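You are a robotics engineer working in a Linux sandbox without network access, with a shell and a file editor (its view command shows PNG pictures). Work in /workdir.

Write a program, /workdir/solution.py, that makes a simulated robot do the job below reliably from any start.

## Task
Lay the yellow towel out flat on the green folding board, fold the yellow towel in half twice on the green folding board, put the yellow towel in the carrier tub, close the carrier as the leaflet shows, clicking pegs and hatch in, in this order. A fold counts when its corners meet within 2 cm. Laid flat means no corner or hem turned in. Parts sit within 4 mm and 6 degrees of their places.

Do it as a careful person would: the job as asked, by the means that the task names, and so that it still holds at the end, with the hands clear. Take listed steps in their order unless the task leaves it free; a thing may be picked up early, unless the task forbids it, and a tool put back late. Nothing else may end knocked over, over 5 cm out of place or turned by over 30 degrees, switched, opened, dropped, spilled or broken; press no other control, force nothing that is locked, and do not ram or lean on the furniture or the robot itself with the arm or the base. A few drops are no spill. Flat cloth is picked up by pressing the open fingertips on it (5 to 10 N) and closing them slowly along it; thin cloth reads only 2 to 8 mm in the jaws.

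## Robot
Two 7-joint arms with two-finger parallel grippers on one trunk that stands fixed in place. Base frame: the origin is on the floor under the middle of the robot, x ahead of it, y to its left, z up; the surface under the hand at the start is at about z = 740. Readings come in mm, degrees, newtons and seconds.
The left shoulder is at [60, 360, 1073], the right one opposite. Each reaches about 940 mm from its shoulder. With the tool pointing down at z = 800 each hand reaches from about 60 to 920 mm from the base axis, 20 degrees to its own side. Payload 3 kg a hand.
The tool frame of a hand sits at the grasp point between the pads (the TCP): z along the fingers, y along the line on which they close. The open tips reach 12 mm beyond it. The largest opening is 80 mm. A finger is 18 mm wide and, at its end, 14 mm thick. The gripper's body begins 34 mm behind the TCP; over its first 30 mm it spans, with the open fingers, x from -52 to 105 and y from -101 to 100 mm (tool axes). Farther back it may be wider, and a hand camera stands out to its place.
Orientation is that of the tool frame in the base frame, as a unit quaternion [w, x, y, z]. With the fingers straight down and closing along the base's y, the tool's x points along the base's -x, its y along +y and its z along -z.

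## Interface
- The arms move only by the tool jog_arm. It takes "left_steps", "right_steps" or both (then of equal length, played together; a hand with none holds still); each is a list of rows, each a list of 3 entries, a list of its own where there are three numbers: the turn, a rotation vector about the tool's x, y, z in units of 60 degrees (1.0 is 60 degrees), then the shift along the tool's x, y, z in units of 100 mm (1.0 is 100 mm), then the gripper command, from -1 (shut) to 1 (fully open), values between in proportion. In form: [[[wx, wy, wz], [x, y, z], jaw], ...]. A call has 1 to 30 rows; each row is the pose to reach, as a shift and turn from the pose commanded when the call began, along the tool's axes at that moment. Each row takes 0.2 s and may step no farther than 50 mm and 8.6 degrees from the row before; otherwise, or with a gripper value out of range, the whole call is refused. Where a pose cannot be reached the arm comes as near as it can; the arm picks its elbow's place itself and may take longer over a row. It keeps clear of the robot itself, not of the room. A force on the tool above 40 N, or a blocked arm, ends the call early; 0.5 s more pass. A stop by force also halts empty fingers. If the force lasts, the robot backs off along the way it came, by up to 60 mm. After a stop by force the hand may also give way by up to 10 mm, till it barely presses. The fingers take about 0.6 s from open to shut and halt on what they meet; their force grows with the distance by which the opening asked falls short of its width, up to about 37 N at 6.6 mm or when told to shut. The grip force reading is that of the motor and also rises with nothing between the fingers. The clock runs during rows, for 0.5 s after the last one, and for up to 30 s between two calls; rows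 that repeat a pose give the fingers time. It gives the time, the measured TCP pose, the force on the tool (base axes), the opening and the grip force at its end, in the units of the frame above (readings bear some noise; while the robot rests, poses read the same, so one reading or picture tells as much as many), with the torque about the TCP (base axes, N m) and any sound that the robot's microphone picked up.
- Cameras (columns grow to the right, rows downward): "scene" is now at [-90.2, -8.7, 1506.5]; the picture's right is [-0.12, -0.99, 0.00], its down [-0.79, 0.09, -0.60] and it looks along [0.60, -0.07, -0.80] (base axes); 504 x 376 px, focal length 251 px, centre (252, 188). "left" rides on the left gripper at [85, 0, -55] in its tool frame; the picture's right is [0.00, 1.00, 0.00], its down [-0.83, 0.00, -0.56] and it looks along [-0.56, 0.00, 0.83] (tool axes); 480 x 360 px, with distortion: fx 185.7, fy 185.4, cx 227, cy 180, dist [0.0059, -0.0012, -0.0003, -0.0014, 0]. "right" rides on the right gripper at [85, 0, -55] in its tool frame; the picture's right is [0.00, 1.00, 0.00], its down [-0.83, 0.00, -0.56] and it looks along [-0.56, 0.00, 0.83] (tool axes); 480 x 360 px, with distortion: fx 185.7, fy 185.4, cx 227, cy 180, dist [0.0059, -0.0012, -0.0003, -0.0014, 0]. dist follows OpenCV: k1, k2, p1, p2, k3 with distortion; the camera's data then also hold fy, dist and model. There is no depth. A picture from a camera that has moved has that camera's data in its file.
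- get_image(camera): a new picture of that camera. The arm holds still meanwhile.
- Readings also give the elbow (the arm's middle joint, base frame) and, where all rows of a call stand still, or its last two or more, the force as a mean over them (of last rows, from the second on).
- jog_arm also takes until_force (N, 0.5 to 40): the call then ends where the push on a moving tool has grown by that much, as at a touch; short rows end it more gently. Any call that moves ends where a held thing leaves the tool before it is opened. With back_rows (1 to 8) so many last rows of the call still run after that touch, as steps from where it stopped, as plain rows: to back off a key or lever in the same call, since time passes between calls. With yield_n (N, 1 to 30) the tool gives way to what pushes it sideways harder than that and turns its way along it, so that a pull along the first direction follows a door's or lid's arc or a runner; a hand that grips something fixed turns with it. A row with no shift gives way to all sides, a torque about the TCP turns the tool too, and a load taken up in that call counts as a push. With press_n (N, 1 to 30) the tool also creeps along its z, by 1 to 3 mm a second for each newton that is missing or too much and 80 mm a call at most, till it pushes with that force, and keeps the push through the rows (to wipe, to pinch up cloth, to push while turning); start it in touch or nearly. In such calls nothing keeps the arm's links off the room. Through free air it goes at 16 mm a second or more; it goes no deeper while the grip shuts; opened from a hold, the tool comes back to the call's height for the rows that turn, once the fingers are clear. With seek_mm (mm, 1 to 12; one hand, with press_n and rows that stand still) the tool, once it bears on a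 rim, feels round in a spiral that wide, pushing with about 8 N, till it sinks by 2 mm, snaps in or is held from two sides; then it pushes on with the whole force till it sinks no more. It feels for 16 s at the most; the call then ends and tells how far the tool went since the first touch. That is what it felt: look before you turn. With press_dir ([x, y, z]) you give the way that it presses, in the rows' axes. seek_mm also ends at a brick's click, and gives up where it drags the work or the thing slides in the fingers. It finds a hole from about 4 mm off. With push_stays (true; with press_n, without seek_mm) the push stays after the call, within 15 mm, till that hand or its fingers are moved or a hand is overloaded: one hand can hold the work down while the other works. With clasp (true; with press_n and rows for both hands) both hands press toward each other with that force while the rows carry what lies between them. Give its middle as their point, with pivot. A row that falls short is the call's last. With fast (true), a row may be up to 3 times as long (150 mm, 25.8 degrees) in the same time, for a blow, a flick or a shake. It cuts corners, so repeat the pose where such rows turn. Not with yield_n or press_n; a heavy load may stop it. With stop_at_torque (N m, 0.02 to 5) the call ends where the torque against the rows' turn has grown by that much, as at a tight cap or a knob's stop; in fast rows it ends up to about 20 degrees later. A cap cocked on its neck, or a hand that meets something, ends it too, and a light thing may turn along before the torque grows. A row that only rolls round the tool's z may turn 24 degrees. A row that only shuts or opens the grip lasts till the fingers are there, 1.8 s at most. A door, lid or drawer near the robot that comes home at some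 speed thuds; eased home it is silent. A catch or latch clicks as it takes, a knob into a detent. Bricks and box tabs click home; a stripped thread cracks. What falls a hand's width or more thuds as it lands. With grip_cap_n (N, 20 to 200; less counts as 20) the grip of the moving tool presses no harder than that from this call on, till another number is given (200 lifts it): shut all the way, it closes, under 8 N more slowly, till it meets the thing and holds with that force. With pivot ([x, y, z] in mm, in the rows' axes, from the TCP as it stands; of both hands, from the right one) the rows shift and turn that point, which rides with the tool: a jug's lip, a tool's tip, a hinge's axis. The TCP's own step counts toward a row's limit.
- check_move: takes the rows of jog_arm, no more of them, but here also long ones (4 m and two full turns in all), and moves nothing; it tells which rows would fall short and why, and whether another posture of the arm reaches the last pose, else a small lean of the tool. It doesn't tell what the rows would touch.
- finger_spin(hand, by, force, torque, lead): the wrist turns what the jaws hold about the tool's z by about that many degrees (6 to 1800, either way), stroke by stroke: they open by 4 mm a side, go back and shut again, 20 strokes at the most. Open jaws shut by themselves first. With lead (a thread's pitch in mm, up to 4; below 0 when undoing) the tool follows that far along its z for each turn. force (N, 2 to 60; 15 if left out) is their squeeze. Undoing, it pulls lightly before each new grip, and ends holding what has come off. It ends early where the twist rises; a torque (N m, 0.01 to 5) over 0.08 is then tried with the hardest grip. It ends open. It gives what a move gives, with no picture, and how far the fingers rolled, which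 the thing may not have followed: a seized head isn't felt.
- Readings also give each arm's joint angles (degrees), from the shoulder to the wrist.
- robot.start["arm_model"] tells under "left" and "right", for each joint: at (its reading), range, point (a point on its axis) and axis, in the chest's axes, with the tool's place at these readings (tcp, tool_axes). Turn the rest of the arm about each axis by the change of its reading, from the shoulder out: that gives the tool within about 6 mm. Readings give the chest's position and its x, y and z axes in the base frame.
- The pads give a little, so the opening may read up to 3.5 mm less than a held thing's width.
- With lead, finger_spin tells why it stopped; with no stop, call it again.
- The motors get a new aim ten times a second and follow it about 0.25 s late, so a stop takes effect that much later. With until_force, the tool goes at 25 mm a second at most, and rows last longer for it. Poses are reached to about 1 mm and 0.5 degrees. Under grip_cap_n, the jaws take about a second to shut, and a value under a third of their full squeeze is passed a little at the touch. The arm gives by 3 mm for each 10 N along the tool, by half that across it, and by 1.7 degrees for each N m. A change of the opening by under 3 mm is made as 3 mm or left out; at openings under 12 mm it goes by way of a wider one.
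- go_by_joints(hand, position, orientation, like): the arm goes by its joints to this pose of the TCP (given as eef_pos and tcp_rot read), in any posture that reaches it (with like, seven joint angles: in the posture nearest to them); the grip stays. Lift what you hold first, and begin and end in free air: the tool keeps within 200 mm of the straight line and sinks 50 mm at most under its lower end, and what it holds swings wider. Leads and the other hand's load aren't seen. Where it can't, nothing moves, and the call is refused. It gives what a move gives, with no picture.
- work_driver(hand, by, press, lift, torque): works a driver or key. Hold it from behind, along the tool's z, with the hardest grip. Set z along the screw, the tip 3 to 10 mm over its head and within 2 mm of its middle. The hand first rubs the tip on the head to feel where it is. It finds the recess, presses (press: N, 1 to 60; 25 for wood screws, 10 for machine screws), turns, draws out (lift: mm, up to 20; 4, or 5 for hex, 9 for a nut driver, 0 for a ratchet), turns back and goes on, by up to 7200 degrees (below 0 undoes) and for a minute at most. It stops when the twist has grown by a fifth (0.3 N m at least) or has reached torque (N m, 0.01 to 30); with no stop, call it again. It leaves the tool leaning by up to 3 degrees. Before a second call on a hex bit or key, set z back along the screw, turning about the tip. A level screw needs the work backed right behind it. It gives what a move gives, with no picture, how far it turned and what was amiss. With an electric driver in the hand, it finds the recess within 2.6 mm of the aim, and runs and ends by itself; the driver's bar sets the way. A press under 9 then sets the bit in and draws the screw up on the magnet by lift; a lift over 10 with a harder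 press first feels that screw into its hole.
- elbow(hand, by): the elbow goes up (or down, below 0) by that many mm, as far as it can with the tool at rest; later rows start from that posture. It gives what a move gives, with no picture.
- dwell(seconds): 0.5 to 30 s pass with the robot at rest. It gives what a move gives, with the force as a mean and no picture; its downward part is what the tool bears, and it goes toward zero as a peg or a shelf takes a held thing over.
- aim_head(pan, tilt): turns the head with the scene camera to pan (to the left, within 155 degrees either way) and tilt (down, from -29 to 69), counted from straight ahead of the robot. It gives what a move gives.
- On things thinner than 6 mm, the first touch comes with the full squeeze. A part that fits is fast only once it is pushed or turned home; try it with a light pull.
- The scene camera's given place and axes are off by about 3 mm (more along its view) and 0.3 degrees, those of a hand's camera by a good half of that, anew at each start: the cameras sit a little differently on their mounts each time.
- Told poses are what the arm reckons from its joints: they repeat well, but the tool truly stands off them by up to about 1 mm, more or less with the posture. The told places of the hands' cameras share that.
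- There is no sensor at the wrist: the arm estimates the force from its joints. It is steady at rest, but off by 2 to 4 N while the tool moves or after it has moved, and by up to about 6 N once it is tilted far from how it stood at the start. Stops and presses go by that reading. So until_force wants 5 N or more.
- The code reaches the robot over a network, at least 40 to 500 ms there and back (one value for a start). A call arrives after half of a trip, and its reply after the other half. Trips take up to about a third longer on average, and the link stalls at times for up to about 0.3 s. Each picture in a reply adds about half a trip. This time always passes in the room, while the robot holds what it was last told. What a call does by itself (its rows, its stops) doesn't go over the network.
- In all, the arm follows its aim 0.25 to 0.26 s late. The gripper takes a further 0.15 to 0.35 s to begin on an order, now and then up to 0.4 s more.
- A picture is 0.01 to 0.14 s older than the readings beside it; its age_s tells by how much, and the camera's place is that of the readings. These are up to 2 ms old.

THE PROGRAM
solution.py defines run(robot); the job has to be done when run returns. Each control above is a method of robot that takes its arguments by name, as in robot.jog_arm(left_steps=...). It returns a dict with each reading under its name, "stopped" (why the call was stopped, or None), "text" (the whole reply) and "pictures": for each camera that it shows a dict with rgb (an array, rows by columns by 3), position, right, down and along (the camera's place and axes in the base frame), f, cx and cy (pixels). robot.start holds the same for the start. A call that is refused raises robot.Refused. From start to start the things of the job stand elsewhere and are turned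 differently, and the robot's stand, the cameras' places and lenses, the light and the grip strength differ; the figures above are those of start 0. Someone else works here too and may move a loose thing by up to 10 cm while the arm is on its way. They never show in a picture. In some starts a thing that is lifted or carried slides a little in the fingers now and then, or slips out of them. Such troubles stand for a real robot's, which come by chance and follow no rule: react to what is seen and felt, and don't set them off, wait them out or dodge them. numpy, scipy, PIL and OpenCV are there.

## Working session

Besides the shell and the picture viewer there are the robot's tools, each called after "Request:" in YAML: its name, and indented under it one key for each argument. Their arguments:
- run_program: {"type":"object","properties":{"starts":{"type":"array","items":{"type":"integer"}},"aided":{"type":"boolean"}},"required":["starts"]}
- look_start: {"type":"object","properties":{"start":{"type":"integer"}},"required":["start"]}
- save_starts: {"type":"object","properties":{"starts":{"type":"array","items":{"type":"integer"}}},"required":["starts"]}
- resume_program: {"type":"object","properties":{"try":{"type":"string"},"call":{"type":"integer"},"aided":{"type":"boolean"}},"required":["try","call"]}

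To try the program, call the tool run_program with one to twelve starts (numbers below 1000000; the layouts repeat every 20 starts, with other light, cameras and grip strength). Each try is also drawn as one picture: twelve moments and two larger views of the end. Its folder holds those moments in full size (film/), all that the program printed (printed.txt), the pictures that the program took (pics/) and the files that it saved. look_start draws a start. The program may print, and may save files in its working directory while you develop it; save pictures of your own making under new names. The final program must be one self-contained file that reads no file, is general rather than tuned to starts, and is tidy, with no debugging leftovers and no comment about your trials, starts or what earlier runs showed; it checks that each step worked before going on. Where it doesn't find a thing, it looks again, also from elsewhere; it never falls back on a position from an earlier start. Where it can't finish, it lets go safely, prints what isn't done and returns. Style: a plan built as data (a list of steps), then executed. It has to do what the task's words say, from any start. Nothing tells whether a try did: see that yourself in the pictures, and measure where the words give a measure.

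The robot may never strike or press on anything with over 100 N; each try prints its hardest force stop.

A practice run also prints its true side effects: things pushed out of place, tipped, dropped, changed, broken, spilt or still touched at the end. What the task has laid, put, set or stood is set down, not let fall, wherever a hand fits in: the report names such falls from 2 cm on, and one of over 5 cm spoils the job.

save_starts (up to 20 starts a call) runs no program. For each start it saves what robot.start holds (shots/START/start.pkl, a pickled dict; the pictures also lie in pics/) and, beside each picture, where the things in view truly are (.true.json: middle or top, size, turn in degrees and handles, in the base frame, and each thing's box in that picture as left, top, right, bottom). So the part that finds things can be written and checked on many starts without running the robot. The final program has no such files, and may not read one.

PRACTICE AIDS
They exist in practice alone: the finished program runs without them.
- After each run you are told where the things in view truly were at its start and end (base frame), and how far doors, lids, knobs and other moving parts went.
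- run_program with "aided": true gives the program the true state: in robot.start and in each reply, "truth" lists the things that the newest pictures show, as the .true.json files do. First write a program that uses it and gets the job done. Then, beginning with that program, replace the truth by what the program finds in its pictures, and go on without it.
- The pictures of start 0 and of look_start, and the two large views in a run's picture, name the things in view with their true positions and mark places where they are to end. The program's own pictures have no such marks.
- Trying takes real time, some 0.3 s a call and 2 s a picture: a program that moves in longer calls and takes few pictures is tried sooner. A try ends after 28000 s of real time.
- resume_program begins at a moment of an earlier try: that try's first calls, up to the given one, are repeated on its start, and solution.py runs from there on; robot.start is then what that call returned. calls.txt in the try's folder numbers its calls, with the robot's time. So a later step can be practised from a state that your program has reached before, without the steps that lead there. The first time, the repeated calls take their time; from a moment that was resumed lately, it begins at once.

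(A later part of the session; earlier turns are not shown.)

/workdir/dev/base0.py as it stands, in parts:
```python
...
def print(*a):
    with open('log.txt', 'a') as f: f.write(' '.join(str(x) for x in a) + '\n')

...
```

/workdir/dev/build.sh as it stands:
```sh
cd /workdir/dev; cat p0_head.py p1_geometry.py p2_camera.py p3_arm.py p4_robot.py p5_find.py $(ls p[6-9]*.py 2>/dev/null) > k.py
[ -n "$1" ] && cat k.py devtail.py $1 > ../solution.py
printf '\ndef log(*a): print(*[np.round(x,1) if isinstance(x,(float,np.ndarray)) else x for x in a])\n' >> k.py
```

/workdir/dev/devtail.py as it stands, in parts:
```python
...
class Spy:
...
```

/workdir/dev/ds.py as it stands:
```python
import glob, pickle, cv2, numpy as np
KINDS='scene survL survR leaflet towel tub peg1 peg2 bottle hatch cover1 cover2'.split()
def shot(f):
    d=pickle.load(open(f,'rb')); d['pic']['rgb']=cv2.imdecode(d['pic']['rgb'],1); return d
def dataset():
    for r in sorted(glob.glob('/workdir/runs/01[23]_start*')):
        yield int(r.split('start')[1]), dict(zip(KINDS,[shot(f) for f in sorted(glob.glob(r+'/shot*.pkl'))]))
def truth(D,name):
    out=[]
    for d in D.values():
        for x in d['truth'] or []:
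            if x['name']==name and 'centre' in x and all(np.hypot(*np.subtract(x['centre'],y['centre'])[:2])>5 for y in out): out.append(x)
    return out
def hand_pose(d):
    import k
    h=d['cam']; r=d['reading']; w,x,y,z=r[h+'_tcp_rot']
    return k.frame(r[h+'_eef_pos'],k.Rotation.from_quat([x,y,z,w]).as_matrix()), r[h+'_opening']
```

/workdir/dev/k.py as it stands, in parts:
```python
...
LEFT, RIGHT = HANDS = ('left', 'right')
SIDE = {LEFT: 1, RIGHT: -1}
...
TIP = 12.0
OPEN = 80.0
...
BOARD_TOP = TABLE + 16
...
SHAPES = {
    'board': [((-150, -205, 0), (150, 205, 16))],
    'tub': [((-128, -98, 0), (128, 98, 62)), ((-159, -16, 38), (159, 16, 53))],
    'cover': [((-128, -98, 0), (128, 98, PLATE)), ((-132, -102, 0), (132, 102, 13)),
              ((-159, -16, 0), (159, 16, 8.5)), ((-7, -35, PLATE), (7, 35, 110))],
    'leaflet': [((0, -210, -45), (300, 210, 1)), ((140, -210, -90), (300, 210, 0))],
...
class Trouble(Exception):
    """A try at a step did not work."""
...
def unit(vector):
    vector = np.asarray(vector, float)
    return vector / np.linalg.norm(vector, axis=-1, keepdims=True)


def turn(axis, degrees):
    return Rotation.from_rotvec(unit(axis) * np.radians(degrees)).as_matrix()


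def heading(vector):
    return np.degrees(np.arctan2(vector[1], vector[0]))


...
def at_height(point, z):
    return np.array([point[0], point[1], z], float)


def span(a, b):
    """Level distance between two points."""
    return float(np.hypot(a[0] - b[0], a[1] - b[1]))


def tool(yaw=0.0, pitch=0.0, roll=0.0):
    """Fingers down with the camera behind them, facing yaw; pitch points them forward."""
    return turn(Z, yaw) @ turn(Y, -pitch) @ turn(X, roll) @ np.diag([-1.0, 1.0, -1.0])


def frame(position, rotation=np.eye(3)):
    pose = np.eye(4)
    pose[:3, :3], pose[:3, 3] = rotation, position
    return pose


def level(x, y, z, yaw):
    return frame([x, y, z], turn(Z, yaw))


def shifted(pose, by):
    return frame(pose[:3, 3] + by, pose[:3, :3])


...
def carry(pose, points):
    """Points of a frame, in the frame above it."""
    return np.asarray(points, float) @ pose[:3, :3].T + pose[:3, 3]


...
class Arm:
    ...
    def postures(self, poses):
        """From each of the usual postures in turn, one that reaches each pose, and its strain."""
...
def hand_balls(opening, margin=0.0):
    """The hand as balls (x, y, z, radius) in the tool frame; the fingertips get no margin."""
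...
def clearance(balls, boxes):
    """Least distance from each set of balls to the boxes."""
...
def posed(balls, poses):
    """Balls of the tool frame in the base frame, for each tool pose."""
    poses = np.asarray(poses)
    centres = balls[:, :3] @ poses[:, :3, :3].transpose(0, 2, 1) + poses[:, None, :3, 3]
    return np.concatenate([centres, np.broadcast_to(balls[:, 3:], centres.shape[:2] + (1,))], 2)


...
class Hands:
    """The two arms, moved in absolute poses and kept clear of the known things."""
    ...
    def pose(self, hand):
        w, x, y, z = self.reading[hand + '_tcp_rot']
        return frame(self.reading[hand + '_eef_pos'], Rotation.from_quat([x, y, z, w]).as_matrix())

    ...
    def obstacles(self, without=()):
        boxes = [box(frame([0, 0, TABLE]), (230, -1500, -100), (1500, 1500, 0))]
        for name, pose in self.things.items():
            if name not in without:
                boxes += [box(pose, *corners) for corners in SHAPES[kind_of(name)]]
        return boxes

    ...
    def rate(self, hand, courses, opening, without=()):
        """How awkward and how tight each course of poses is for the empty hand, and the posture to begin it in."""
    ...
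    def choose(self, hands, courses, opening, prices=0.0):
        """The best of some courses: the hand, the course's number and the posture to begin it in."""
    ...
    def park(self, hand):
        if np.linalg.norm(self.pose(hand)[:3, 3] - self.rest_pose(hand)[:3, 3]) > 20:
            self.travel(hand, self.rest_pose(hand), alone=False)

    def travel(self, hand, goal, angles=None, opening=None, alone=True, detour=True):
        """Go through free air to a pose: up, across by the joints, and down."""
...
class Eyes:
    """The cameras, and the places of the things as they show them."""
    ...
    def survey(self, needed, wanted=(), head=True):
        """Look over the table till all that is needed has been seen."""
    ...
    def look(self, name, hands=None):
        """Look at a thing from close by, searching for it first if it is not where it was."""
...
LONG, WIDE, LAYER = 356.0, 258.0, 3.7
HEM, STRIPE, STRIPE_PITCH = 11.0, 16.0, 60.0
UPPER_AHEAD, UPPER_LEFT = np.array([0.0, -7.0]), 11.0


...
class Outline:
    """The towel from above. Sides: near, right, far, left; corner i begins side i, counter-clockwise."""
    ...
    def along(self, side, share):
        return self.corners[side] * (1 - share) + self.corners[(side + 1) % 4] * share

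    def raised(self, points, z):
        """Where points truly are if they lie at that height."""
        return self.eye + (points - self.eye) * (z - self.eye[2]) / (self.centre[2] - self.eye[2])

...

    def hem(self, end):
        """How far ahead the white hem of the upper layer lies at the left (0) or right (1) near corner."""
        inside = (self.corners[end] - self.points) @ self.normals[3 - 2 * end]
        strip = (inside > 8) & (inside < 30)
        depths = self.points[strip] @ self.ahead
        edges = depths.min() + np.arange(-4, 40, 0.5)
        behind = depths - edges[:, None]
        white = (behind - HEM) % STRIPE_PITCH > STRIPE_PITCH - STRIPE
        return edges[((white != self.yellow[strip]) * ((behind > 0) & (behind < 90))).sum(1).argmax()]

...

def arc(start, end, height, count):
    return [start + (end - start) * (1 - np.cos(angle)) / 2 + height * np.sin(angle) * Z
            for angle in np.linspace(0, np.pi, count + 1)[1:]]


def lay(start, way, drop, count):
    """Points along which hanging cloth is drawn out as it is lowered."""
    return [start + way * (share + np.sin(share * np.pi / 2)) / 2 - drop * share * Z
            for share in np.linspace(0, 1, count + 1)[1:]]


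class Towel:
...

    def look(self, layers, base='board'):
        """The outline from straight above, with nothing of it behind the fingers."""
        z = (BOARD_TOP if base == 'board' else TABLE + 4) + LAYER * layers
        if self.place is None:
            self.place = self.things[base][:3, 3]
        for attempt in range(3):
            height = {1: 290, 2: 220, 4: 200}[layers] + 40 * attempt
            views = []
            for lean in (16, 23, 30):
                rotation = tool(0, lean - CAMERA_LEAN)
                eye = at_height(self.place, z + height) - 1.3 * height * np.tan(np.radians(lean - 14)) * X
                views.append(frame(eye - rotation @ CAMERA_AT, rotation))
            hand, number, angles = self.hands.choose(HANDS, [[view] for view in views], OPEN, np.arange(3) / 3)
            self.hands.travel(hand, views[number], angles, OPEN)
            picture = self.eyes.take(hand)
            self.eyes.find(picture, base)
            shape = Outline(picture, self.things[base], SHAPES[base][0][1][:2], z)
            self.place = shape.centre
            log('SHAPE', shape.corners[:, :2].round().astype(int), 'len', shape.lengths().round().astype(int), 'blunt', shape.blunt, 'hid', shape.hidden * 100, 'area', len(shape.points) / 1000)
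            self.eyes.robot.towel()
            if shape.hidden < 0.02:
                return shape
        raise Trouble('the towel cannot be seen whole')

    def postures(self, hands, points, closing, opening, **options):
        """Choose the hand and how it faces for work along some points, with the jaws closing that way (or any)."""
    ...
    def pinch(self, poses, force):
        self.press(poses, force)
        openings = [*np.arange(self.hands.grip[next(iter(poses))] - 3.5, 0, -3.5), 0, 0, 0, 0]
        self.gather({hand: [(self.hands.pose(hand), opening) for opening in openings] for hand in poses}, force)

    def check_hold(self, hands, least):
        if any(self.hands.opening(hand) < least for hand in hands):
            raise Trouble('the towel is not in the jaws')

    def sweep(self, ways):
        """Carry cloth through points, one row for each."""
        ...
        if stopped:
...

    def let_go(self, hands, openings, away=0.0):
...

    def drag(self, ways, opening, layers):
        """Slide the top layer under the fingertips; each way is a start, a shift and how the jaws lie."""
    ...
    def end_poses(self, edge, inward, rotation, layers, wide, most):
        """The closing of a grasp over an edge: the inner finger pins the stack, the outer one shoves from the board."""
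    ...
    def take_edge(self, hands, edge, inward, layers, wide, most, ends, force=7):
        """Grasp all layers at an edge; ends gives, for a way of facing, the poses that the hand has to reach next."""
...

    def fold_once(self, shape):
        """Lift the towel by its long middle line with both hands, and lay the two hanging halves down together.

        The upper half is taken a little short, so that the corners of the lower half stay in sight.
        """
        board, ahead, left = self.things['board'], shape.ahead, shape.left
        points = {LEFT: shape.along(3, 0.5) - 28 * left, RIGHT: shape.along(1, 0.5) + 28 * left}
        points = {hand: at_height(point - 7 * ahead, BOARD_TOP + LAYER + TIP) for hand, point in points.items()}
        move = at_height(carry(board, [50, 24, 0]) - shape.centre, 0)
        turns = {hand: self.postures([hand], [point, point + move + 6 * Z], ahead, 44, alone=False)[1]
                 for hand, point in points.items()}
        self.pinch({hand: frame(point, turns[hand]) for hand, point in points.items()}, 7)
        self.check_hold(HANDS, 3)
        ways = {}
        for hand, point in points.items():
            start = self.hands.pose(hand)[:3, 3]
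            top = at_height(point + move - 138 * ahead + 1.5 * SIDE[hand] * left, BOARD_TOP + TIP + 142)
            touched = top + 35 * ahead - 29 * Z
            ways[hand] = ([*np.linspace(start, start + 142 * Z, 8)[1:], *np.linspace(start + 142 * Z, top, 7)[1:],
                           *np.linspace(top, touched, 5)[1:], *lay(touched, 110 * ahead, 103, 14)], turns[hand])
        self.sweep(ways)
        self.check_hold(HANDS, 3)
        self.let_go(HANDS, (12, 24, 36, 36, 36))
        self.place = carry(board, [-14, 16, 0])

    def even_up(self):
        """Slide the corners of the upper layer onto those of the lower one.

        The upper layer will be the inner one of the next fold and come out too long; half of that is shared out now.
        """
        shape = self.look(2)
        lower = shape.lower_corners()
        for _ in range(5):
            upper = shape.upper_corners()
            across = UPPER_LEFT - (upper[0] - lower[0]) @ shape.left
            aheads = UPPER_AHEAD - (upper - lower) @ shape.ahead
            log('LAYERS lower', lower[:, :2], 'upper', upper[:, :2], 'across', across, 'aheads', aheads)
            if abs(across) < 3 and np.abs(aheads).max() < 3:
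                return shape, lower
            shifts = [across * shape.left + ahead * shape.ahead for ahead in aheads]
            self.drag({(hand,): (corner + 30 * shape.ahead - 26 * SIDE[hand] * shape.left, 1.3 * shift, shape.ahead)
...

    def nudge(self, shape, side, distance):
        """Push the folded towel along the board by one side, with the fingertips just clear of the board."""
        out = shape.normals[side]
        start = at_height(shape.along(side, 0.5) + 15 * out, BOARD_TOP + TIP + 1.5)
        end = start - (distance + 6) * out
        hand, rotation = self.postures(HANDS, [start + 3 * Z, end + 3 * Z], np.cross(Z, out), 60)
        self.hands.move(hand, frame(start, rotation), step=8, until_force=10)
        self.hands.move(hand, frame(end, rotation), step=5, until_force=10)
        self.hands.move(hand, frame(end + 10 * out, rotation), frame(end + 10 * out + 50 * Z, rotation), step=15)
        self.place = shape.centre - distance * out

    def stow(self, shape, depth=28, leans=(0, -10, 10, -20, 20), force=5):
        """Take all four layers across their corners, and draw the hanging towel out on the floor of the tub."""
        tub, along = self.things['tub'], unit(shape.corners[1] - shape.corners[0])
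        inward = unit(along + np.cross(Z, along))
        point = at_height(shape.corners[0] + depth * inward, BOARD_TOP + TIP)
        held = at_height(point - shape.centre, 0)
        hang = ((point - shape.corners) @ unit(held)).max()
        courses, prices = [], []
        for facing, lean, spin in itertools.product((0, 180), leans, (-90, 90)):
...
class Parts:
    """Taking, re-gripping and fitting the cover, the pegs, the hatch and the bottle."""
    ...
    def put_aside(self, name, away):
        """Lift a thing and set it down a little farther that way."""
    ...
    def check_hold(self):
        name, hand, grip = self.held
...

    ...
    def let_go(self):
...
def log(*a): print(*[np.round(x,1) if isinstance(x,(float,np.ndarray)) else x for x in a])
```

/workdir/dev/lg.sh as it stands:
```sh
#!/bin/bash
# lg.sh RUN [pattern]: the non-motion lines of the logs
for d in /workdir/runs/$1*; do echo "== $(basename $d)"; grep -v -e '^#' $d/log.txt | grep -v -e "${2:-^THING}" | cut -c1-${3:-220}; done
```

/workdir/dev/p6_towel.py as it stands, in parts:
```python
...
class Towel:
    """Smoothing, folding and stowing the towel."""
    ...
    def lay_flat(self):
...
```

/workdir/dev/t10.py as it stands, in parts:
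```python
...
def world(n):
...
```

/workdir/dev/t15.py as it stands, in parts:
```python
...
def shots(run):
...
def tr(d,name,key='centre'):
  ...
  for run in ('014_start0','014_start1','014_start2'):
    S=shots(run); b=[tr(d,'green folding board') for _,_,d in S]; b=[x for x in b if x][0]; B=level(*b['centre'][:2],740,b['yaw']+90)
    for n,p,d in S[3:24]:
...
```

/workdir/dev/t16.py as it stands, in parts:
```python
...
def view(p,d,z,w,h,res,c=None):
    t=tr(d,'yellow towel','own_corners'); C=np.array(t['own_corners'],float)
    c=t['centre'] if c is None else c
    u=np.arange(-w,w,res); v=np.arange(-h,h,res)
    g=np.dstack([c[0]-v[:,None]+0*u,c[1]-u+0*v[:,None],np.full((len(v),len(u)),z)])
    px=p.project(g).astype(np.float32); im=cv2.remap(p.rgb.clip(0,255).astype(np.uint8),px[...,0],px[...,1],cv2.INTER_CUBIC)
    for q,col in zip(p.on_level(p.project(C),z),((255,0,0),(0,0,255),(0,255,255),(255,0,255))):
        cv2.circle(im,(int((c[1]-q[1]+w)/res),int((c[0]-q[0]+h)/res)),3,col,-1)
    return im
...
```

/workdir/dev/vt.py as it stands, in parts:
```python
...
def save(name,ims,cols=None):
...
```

View /workdir/v/a.png

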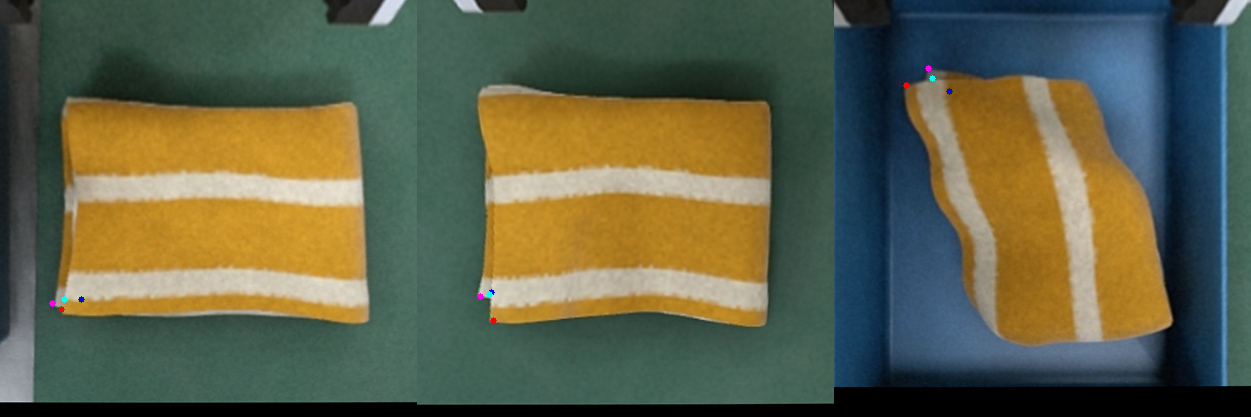

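```bash
cd /workdir/dev
./lg.sh 024 '^   TRUE1\|^FLAP\|^PULL\|^CORNER\|^PLAN\|held thing left\|^LACK\|^CORR\|TRUE [a-z]\|^CH\|^==.FIT\|heard\|stopped' 150 | grep -A22 -e FOLD1 | grep -e LAYERS -e TRUE -e == | head -60
```

```text
== FOLD1
   TRUE2 B [[362,168],[350,-187]] T-B [[-6,-2],[20,4]]
LAYERS lower [[363.5,178.2],[350.1,-187.2]] upper [[351.1,170.8],[368.1,-182.8]] across 18.4 aheads [12.4,-25.]
   TRUE2 B [[365,172],[345,-183]] T-B [[6,19],[-4,21]]
LAYERS lower [[363.5,178.2],[350.1,-187.2]] upper [[366.8,189.3],[356.7,-176.1]] across -0.3 aheads [-2.5,-12.8]
   TRUE2 B [[364,172],[344,-183]] T-B [[5,20],[-19,26]]
LAYERS lower [[363.5,178.2],[350.1,-187.2]] upper [[365.8,190.2],[327.1,-155.7]] across -1.1 aheads [-1.2,18.8]
   TRUE2 B [[364,172],[351,-184]] T-B [[5,19],[-7,24]]
LAYERS lower [[363.5,178.2],[350.1,-187.2]] upper [[364.5,190.1],[360.5,-177.9]] across -0.9 aheads [-0.5,-16.9]
   TRUE2 B [[364,172],[350,-185]] T-B [[5,19],[-25,27]]
LAYERS lower [[363.5,178.2],[350.1,-187.2]] upper [[364.8,190.1],[327.8,-154.7]] across -1.0 aheads [-0.4,17.7]
   TRUE2 B [[364,171],[351,-185]] T-B [[5,19],[-7,23]]
== FOLD1
   TRUE2 B [[423,191],[421,-165]] T-B [[20,7],[-4,16]]
LAYERS lower [[430.5,197.6],[421.,-164.2]] upper [[438.2,210.],[416.1,-159.4]] across -1.7 aheads [-7.3,-1.9]
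   TRUE2 B [[417,189],[421,-165]] T-B [[16,13],[-6,16]]
LAYERS lower [[430.5,197.6],[421.,-164.2]] upper [[430.4,208.4],[415.5,-159.]] across 0.2 aheads [0.3,-1.4]
== FOLD2
   TRUE4 BL [417,191,759] TL [15,16,9] TR [13,19,15] BR [15,17,21] GAP 23.0
== STOW 131
   TRUE4 BL [454,271,747] TL [-10,9,4] TR [-38,11,2] BR [-29,-10,11] GAP 39.6
== 024_start2
== FOLD1
   TRUE2 B [[522,290],[526,-69]] T-B [[18,8],[-3,16]]
LAYERS lower [[523.2,291.4],[526.6,-66.1]] upper [[535.8,303.3],[521.,-61.1]] across -1.1 aheads [-12.4,-1.3]
   TRUE2 B [[521,289],[526,-69]] T-B [[3,9],[-4,15]]
LAYERS lower [[523.2,291.4],[526.6,-66.1]] upper [[520.4,302.1],[522.2,-61.3]] across 0.3 aheads [2.8,-2.6]
== FOLD2
   TRUE4 BL [521,291,759] TL [1,10,9] TR [4,13,15] BR [2,8,20] GAP 13.6
== STOW 156
   TRUE4 BL [520,379,747] TL [16,-7,9] TR [-2,3,12] BR [10,-18,16] GAP 24.2
== 024_start8
== FOLD1
   TRUE2 B [[366,286],[378,-70]] T-B [[17,9],[17,11]]
LAYERS lower [[369.,287.],[379.7,-69.5]] upper [[382.3,294.8],[396.9,-59.8]] across 3.7 aheads [-13.6,-24.6]
   TRUE2 B [[363,287],[376,-69]] T-B [[4,12],[-11,15]]
LAYERS lower [[369.,287.],[379.7,-69.5]] upper [[369.4,299.8],[366.4,-53.8]] across -1.8 aheads [-0.4,6.3]
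   TRUE2 B [[363,286],[376,-70]] T-B [[4,12],[-5,13]]
LAYERS lower [[369.,287.],[379.7,-69.5]] upper [[368.8,297.8],[374.,-63.6]] across 0.2 aheads [-0.,-1.4]
== FOLD2
   TRUE4 BL [364,288,759] TL [3,11,7] TR [-1,8,12] BR [-2,6,18] GAP 11.4
== STOW 134
```

```bash
cd /workdir/dev; python3 - <<'E'
import sys; sys.argv=['x']
from t16 import *
ims=[]
for r in ('024_start11','024_start0'):
    S=shots(r); c=0
    for n,p,d in S:
        t=tr(d,'yellow towel','own_corners')
        if not t or p.hand is None: continue
        C=np.array(t['own_corners'])
        if k.span(C[0],C[1])>80 and k.span(C[1],C[2])<80 and abs(p.position[1]-t['centre'][1])<40 and c<2:
            c+=1; ims.append(view(p,d,765,210,90,0.55)); print(r,n,p.position.round(),C[:,2])
vt.save('a',ims,2)
E
```

```text
024_start11 77 [463.  14. 987.] [761. 759. 782. 765.]
024_start11 93 [470.  23. 988.] [761. 759. 778. 765.]
024_start0 62 [398. -12. 987.] [761. 759. 778. 765.]
024_start0 78 [402.  -3. 987.] [761. 759. 773. 766.]
```

View /workdir/v/a.png

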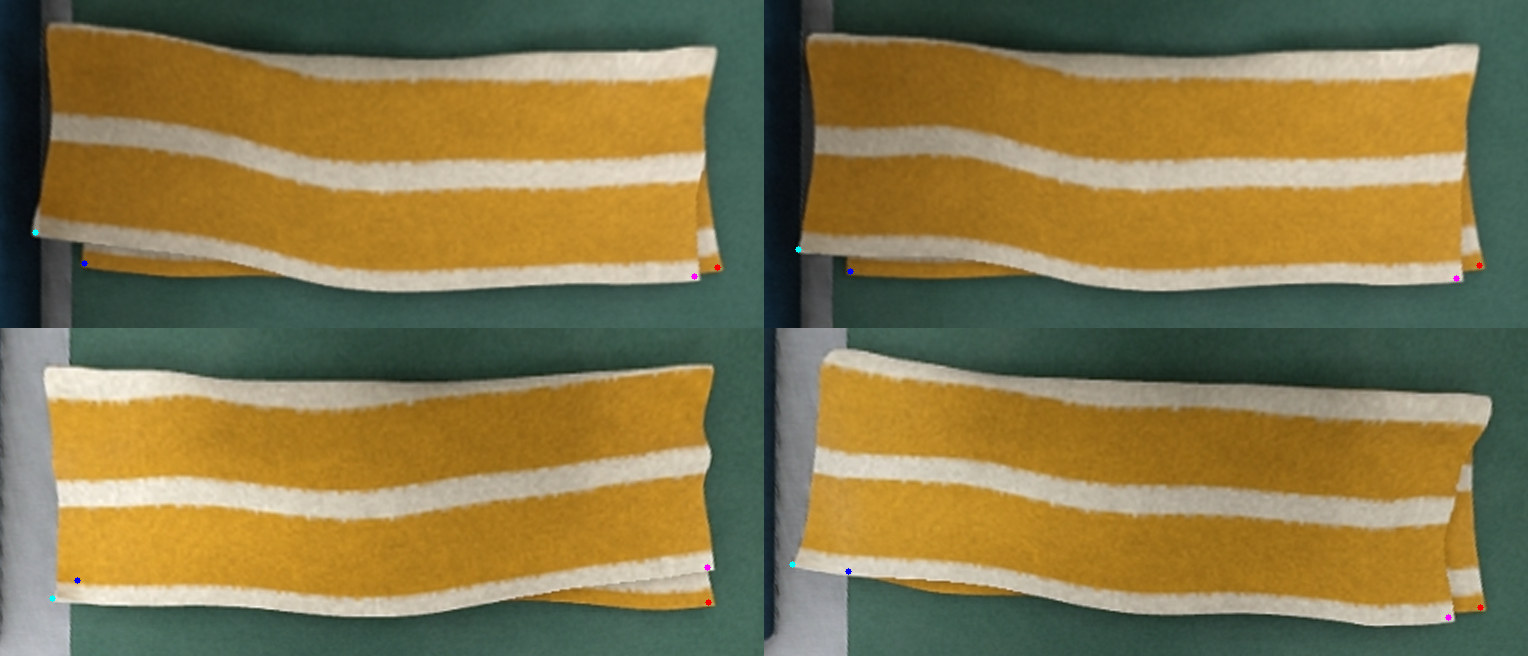

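```bash
cd /workdir/dev; cat > t27.py <<'E'
from t10 import *
import k,sys
def stowcost(H,c,leans=(0,-10,10,-20,20),hang_lean=0):
    tub=H.things['tub']; centre=c+[64,-89,0]; C=np.array([c,c+[0,-178,0],c+[129,-178,0],c+[129,0,0]])
    inward=unit([1,-1,0]); point=at_height(c+28*inward,768); held=at_height(point-centre,0); hang=((point-C)@unit(held)).max()
    cs=[];pr=[];tag=[]
    for facing,lean,spin in itertools.product((0,180),leans,(-90,90)):
        r=tool(heading(inward)+facing,lean); q=turn(Z,spin); take=frame(point,r)
        end=at_height(tub[:3,3]+q@(point-centre),777); top=at_height(end-(hang-10)*unit(q@held),764+hang)
        tilt=turn(np.cross(Z,inward),hang_lean)
        cs.append([shifted(take,50*Z),shifted(take,5*Z),frame(point+100*inward+250*Z,tilt@r),frame(top+50*Z,q@tilt@r),frame(end+50*Z,q@r)]); pr.append(abs(lean)/10); tag.append((facing,lean,spin))
    o=min((float(v),h[0],t) for h in HANDS for v,t in zip(H.rate(h,cs,80)[0]+pr,tag))
    return '%.1f%s%d'%(o[0],o[1],o[2][2])
for n in range(20):
  H,E,P=world(n); B=H.things['board']; out=[]
  for mx in (50,90,130):
    y=(np.linalg.inv(B)@H.things['tub'])[1,3]-98-78
    f1=[]
    for h,s in ((LEFT,1),(RIGHT,-1)):
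        pts=[carry(B,[0,150*s,80]),carry(B,[0,150*s,36]),carry(B,[mx-138,24+150*s,170]),carry(B,[mx+5,24+150*s,42])]
        f1.append(min(H.rate(h,[[frame(p,tool(yaw,l)) for p in pts] for yaw in (-90,90)],44)[0].min()+abs(l)/8 for l in (0,-12,12)))
    out.append('f1 %.1f %.1f'%tuple(f1)+' st '+stowcost(H,carry(B,[mx-129,y,30]))+' '+stowcost(H,carry(B,[mx-129,y,30]),hang_lean=40))
  print(n,' | '.join(out))
E
python3 t27.py
```

```text
0 f1 1.8 1.7 st 1.2l-90 2.6l90 | f1 1.0 1.1 st 1.2l-90 2.2l90 | f1 0.4 0.5 st 1.3l-90 2.7l90
1 f1 0.0 0.2 st 0.0l-90 0.1l90 | f1 0.0 0.0 st 0.0l-90 0.4l90 | f1 0.0 0.0 st 0.0l-90 1.3l90
2 f1 0.0 0.3 st 0.0l-90 0.1l90 | f1 0.0 0.2 st 0.0l-90 0.1l90 | f1 0.0 0.2 st 0.0l-90 1.1l90
3 f1 0.2 1.7 st 0.2l-90 0.4l-90 | f1 0.0 2.5 st 0.2l-90 0.4l-90 | f1 0.0 inf st 0.2l-90 1.5l-90
4 f1 0.1 0.3 st 0.0l-90 0.1l90 | f1 0.0 0.0 st 0.0l-90 0.1l90 | f1 0.0 0.0 st 0.0l-90 1.2l90
5 f1 0.0 0.0 st 0.0l-90 0.1l90 | f1 0.0 0.0 st 0.0l-90 0.1l90 | f1 0.0 0.0 st 0.0l-90 1.1l90
6 f1 0.0 0.4 st 0.0l-90 0.8l-90 | f1 0.0 0.0 st 0.0l-90 1.3l-90 | f1 0.0 0.0 st 0.0l-90 2.7l90
7 f1 0.7 0.0 st 0.2l-90 0.3l90 | f1 0.2 0.0 st 0.2l-90 0.3l90 | f1 0.0 0.0 st 0.2l-90 0.3l90
8 f1 inf 0.4 st 2.0l-90 2.7l90 | f1 1.9 0.4 st 1.4l-90 2.5l90 | f1 1.0 0.4 st 1.4l-90 2.6l90
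9 f1 1.2 1.8 st 0.9l-90 1.6l-90 | f1 0.5 1.1 st 1.0r-90 1.6l-90 | f1 0.1 0.5 st 1.0r-90 1.6l-90
10 f1 0.4 1.0 st 0.5l-90 0.7l90 | f1 0.1 0.3 st 0.5l-90 0.8l90 | f1 0.0 0.0 st 0.5l-90 0.7l90
11 f1 0.8 0.8 st 0.7l-90 0.9l90 | f1 0.2 0.4 st 0.7l-90 1.0l90 | f1 0.0 0.3 st 0.7l-90 1.0l90
12 f1 0.1 0.0 st 0.0l-90 0.1l90 | f1 0.0 0.0 st 0.0l-90 0.0l90 | f1 0.0 0.0 st 0.0l-90 1.1l90
13 f1 2.0 1.1 st 1.2l-90 2.6l90 | f1 1.1 0.5 st 1.2l-90 2.7l90 | f1 0.4 0.2 st 1.3l-90 2.7l90
14 f1 0.6 0.0 st 0.2l-90 0.3l90 | f1 0.1 0.0 st 0.2l-90 0.3l90 | f1 0.0 0.0 st 0.2l-90 0.3l90
15 f1 0.4 3.2 st 0.0r-90 0.8l-90 | f1 0.1 1.6 st 0.0r-90 0.8l-90 | f1 0.0 0.7 st 0.0r-90 0.8l-90
16 f1 0.1 1.8 st 0.2l-90 0.4l-90 | f1 0.0 1.0 st 0.2l-90 0.4l-90 | f1 0.0 0.4 st 0.2l-90 1.5l-90
17 f1 2.3 1.4 st 1.2l-90 2.7l90 | f1 1.4 0.9 st 1.2l-90 2.2l90 | f1 0.7 0.6 st 1.3l-90 2.7l90
18 f1 1.5 0.5 st 0.7l-90 1.0l90 | f1 0.7 0.4 st 0.7l-90 1.0l90 | f1 0.2 0.3 st 0.8l-90 1.1l90
19 f1 0.0 0.7 st 0.0l-90 0.1l90 | f1 0.0 0.4 st 0.0l-90 0.2l90 | f1 0.0 0.3 st 0.0l-90 1.2l90
```

```bash
cd /workdir/dev; python3 - <<'E'
s=open('p6_towel.py').read()
s=s.replace('''HEM, STRIPE, STRIPE_PITCH = 11.0, 16.0, 60.0
UPPER_AHEAD, UPPER_LEFT = np.array([0.0, -7.0]), 11.0
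''','''STRIPE, STRIPE_PITCH = 16.0, 60.0
WHITE_HEM, YELLOW_HEM = -5.0, 7.0
UPPER_AHEAD, UPPER_LEFT = -4.0, 13.0
TUB_ROOM = 76.0

End = collections.namedtuple('End', 'corner ahead inside')
''')
a=s.index('    def hem(self, end):'); b=s.index('def arc(')
s=s[:a]+'''    def end(self, end, hem, z):
        """The top layer at the left (0) or right (1) near corner, by its stripes; hem is where its first one begins.

        Gives its corner, and how far that lies ahead of and inside what shows of the layers under it.
        """
        out = self.normals[3 - 2 * end]
        depths, inside = self.points @ self.ahead, (self.corners[end] - self.points) @ out

        def matches(edge, chosen, depth):
            behind = depths[chosen] - edge
            return ((behind - hem) % STRIPE_PITCH < STRIPE) != self.yellow[chosen] & True, (behind > 1) & (behind < depth)

        strip, near = (inside > 20) & (inside < 38), inside < 38
        edge = max(depths[strip].min() + np.arange(-6, 40, 0.5),
                   key=lambda edge: np.logical_and(*matches(edge, strip, 90)).sum())
        agree, band = matches(edge, near, 33)
        columns = np.histogram(inside[near][agree & band], np.arange(-12, 39, 2))[0]
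        top = 38 - 2 * np.clip(columns / 32 - 1, 0, 0.7).sum() / 0.7
        outer = 38 - band.sum() / 32
        corner = self.corners[end] + (edge - self.corners[end] @ self.ahead) * self.ahead - top * out
        front = np.percentile(depths[near & self.yellow], 0.5)
        ahead = edge - front if depths[strip].max() - edge < WIDE / 2 + 10 else -26.0
        corner, = self.raised(corner[None], z)
        return End(corner, ahead, (self.corners[end] - corner) @ out - outer)


'''.replace(" & True","")+s[b:]
a=s.index('    def fold_once(self'); b=s.index('    def nudge(self')
s=s[:a]+'''    def fold_once(self, shape):
        """Lift the towel by its long middle line with both hands, and lay the two hanging halves down together."""
        board, ahead, left = self.things['board'], shape.ahead, shape.left
        points = {LEFT: shape.along(3, 0.5) - 28 * left, RIGHT: shape.along(1, 0.5) + 28 * left}
        points = {hand: at_height(point - ahead, BOARD_TOP + LAYER + TIP) for hand, point in points.items()}
        move = at_height(carry(board, [np.clip(550 - board[0, 3], 40, 100), 24, 0]) - shape.centre, 0)
        turns = {hand: self.postures([hand], [point, point + move + 6 * Z], ahead, 44, alone=False)[1]
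                 for hand, point in points.items()}
        self.pinch({hand: frame(point, turns[hand]) for hand, point in points.items()}, 7)
        self.check_hold(HANDS, 3)
        ways = {}
        for hand, point in points.items():
            start = self.hands.pose(hand)[:3, 3]
            top = at_height(point + move - 138 * ahead + 1.5 * SIDE[hand] * left, BOARD_TOP + TIP + 142)
            touched = top + 35 * ahead - 29 * Z
            ways[hand] = ([*np.linspace(start, start + 142 * Z, 8)[1:], *np.linspace(start + 142 * Z, top, 7)[1:],
                           *np.linspace(top, touched, 5)[1:], *lay(touched, 110 * ahead, 103, 14)], turns[hand])
        self.sweep(ways)
        self.check_hold(HANDS, 3)
        self.let_go(HANDS, (12, 24, 36, 36, 36))
        self.place = shape.centre + move - WIDE / 4 * ahead

    def even_up(self):
        """Slide the corners of the upper layer onto those of the lower one.

        The upper layer will be the inner one of the next fold and come out too long; half of that is shared out now.
        """
        for _ in range(6):
            shape = self.look(2)
            ends = [shape.end(end, WHITE_HEM, BOARD_TOP + z) for end, z in enumerate((18, 9.5))]
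            aheads = [0 if -13 < end.ahead < 3 else UPPER_AHEAD - end.ahead for end in ends]
            across = 0 if aheads[1] else UPPER_LEFT - ends[1].inside
            log('LAYERS', *[x for end in ends for x in (end.corner[:2], end.ahead, end.inside)])
            if abs(across) < 4 and not any(aheads):
                return shape, ends
            self.drag({(hand,): (end.corner + 30 * shape.ahead - 26 * SIDE[hand] * shape.left,
                                 1.08 * (across * shape.left + ahead * shape.ahead), shape.ahead)
                       for hand, end, ahead in zip(HANDS, ends, aheads)}, 16, 2)
        raise Trouble('the corners of the first fold do not meet')

    def right_edge(self, shape, ends):
        """Where the once-folded towel is taken for the second fold."""
        corner = ends[1].corner - ends[1].inside * shape.left - UPPER_AHEAD * shape.ahead
        return corner + 55 * unit(at_height(shape.corners[2] - corner, 0))

    def end_room(self, shape, ends):
        """How clear the hand stays of the other things when it takes the right end."""
        rows = self.end_poses(self.right_edge(shape, ends), shape.left, tool(heading(shape.ahead)), 2, 60, 13)
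        return clearance(posed(hand_balls(40), [pose for pose, _ in rows]), self.hands.obstacles(['board'])[1:]).min()

    def fold_twice(self, shape, ends):
        """Take both layers at the right end, draw the towel clear of the tub, and lay that end on the left one."""
        hands, inward = self.hands, unit(at_height(ends[0].corner - ends[1].corner, 0))
        edge = self.right_edge(shape, ends)
        draw = max(TUB_ROOM + SHAPES['tub'][0][1][1] + carry(np.linalg.inv(self.things['tub']), ends[0].corner)[1], 0)
        hand, rotation = self.take_edge([RIGHT], edge, inward, 2, 60, 13, lambda rotation: [
            frame(at_height(edge + way * inward, BOARD_TOP + 36), rotation) for way in (30 - draw, LONG - 57 - draw)])
        start = hands.pose(hand)[:3, 3] + 18 * Z
        hands.move(hand, frame(start, rotation), step=5)
        start -= (draw + 8) * inward
        hands.move(hand, frame(start, rotation), step=8)
        self.check_hold([hand], 5)
        self.place = ends[0].corner + WIDE / 4 * shape.ahead - (draw + 30) * inward
        shape = self.look(2, hands=[LEFT], whole=False)
        end = shape.end(0, WHITE_HEM, BOARD_TOP + 18)
        hands.park(LEFT)
        aim = end.corner - max(end.ahead, UPPER_AHEAD) * shape.ahead - (ends[1].inside - 3) * inward
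        log('AIM', draw, end.corner[:2], end.ahead, aim[:2])
        goal = at_height(aim + 57 * np.cross(inward, Z) - 57 * inward, BOARD_TOP + 36)
        self.sweep({hand: (arc(start, goal, 108, 24), rotation)})
        self.check_hold([hand], 5)
        self.let_go([hand], (20, 35, 45, 45, 45))
        self.place = aim + WIDE / 4 * shape.ahead - LONG / 4 * inward

'''+s[s.index('    def stow(self'):]
s=s.replace('''    def look(self, layers, base='board'):''','''    def look(self, layers, base='board', hands=HANDS, whole=True):''')
s=s.replace('''self.hands.choose(HANDS, [[view] for view in views], OPEN, np.arange(3) / 3)
            self.hands.travel(hand, views[number], angles, OPEN)''','''self.hands.choose(hands, [[view] for view in views], OPEN, np.arange(3) / 3)
            self.hands.travel(hand, views[number], angles, OPEN, alone=whole)''')
s=s.replace("            if shape.hidden < 0.02:","            if shape.hidden < 0.02 or not whole:")
open('p6_towel.py','w').write(s)
E
sh build.sh; cat > t28.py <<'E'
from t15 import *
import k
for run in ('024_start0','024_start11','024_start2','024_start8','017_start0','017_start1','017_start2','017_start3','016_start0','016_start1','016_start3','016_start4'):
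    S=shots(run); b=[tr(d,'green folding board') for _,_,d in S]; b=[x for x in b if x][0]; B=level(*b['centre'][:2],740,b['yaw']+90)
    for n,p,d in S[3:24]:
        t=tr(d,'yellow towel','own_corners')
        if not t or p.hand is None or span(p.position,t['centre'])>70: continue
        C=np.array(t['own_corners'],float); BR,BL,TL,TR=C
        if span(BL,TL)>60: continue
        four=span(BL,BR)<60
        if four and abs(BL[2]-759)>3: continue
        o=Outline(p,B,(150,205),756+3.7*(4 if four else 2))
        if o.hidden>0.025: continue
        if four:
            e=o.end(0,YELLOW_HEM,778); print(run[1:],n,'FOUR err',(e.corner-BR)[:2],'ahead %.0f inside %.0f'%e[1:],'true TL',(TL-BR)[:2],'TR',(TR-BR)[:2],'BL',(BL-BR)[:2]); continue
        l,r=o.end(0,WHITE_HEM,774),o.end(1,WHITE_HEM,765.5)
        print(run[1:],n,'L err',(l.corner-TL)[:2],'ahead %.0f (%.0f)'%(l.ahead,(TL-BL)[0]),'z',TL[2],'| R err',(r.corner-TR)[:2],'ahead %.0f (%.0f) inside %.0f (%.0f)'%(r.ahead,(TR-BR)[0],r.inside,(TR-BR)[1]))
E
python3 t28.py
```

```text
24_start0 62 L err [-3.  1.] ahead -13 (-6) z 778.0 | R err [-4.  2.] ahead 16 (20) inside 5 (4)
24_start0 78 L err [-5. -8.] ahead -15 (6) z 773.0 | R err [-3.  4.] ahead -9 (-4) inside 20 (21)
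24_start0 93 L err [-3. -6.] ahead -13 (5) z 773.0 | R err [1. 1.] ahead -12 (-19) inside 12 (26)
24_start0 108 L err [-5. -7.] ahead -14 (5) z 774.0 | R err [ 1. -0.] ahead -10 (-7) inside 19 (24)
24_start0 123 L err [-3. -6.] ahead -13 (5) z 774.0 | R err [2. 1.] ahead -12 (-25) inside 9 (27)
24_start0 138 L err [-5. -7.] ahead -13 (5) z 774.0 | R err [2. 0.] ahead -8 (-7) inside 19 (23)
24_start11 77 L err [-4.  6.] ahead 13 (20) z 782.0 | R err [-0.  1.] ahead -7 (-4) inside 14 (16)
24_start11 93 L err [-2.  1.] ahead 10 (16) z 778.0 | R err [-0.  1.] ahead -9 (-6) inside 13 (16)
24_start11 131 FOUR err [ 1. -2.] ahead 2 inside 4 true TL [ 0. -1.] TR [-2.  2.] BL [-15. -17.]
24_start2 102 L err [-4.  0.] ahead 12 (18) z 776.0 | R err [-3.  5.] ahead -8 (-3) inside 14 (16)
24_start2 118 L err [-2. -1.] ahead -12 (3) z 776.0 | R err [-1.  4.] ahead -9 (-4) inside 13 (15)
24_start2 156 FOUR err [2. 1.] ahead 3 inside 4 true TL [-1.  2.] TR [2. 5.] BL [-2. -8.]
24_start8 66 L err [ 1. -5.] ahead 15 (17) z 767.0 | R err [2. 1.] ahead 17 (17) inside 5 (11)
24_start8 82 L err [ 4. -4.] ahead -12 (4) z 768.0 | R err [0. 2.] ahead -12 (-11) inside 12 (15)
24_start8 97 L err [ 2. -5.] ahead -13 (4) z 768.0 | R err [1. 2.] ahead -9 (-5) inside 11 (13)
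24_start8 134 FOUR err [4. 0.] ahead 3 inside 4 true TL [5. 5.] TR [1. 2.] BL [ 2. -6.]
17_start0 77 L err [-4.  0.] ahead 13 (20) z 778.0 | R err [-2.  2.] ahead 18 (18) inside 5 (9)
17_start0 93 L err [1. 0.] ahead -11 (4) z 777.0 | R err [-2.  2.] ahead -12 (-7) inside 11 (13)
17_start0 110 FOUR err [3. 2.] ahead 2 inside 6 true TL [8. 3.] TR [1. 6.] BL [ 6. -5.]
17_start1 67 L err [-2. -6.] ahead 15 (18) z 768.0 | R err [ 1. -3.] ahead 17 (18) inside 3 (10)
17_start1 83 L err [ 0. -8.] ahead -13 (6) z 768.0 | R err [ 0. -0.] ahead -12 (-9) inside 11 (16)
17_start1 98 L err [ 1. -8.] ahead -12 (4) z 768.0 | R err [ 1. -0.] ahead -9 (-6) inside 12 (16)
17_start1 115 FOUR err [ 3. -1.] ahead 2 inside 4 true TL [6. 2.] TR [1. 3.] BL [ 3. -7.]
17_start2 90 L err [-5.  3.] ahead 13 (19) z 778.0 | R err [-1.  4.] ahead -7 (-2) inside 11 (13)
17_start2 106 L err [-2.  3.] ahead -13 (4) z 777.0 | R err [1. 3.] ahead -11 (-7) inside 10 (13)
17_start3 78 L err [-5.  0.] ahead 11 (18) z 779.0 | R err [-1.  0.] ahead 15 (14) inside 4 (10)
17_start3 94 L err [-0. -2.] ahead -11 (4) z 775.0 | R err [-2.  1.] ahead -12 (-10) inside 8 (11)
17_start3 109 L err [-1. -2.] ahead -12 (3) z 775.0 | R err [-1.  1.] ahead -10 (-5) inside 10 (12)
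17_start3 127 FOUR err [1. 1.] ahead 1 inside 5 true TL [3. 2.] TR [2. 7.] BL [ 1. -6.]
```

```bash
cd /workdir/dev; python3 - <<'E'
s=open('p6_towel.py').read()
s=s.replace("UPPER_AHEAD, UPPER_LEFT = -4.0, 13.0","UPPER_AHEAD, UPPER_LEFT = -4.0, 11.0")
s=s.replace("[0 if -13 < end.ahead < 3 else","[0 if -20 < end.ahead < 2 else")
s=s.replace("self.place = ends[0].corner + WIDE / 4 * shape.ahead - (draw + 30) * inward","self.place = ends[0].corner - draw * inward")
s=s.replace("(ends[1].inside - 3) * inward","ends[1].inside * inward")
open('p6_towel.py','w').write(s)
E
cat > d2.py <<'E'
def run(robot):
    robot = Spy(robot)
    H = Hands(robot); E = Eyes(robot, H); T = Towel(H, E); P = Parts(H, E)
    try:
        E.survey(['board', 'tub', 'cover'], ['leaflet', 'peg-block', 'bottle-block', 'hatch', 'bottle', 'peg near', 'peg far'])
        s = T.lay_flat()
        log('== FOLD1', robot.n); T.fold_once(s)
        s, ends = T.even_up()
        for _ in range(3):
            E.look('cover'); log('ROOM', T.end_room(s, ends))
            if T.end_room(s, ends) > 8: break
            P.put_aside('cover', -s.left)
        log('== FOLD2', robot.n); T.fold_twice(s, ends)
        E.look('tub')
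        s = T.look(4); log('TOP', *s.end(0, YELLOW_HEM, BOARD_TOP + 22))
        log('== STOW', robot.n); T.stow(s)
        s = T.look(4, 'tub')
    except Exception:
        log(traceback.format_exc()[-300:])
E
sh build.sh d2.py
```

```text
(no output)
```

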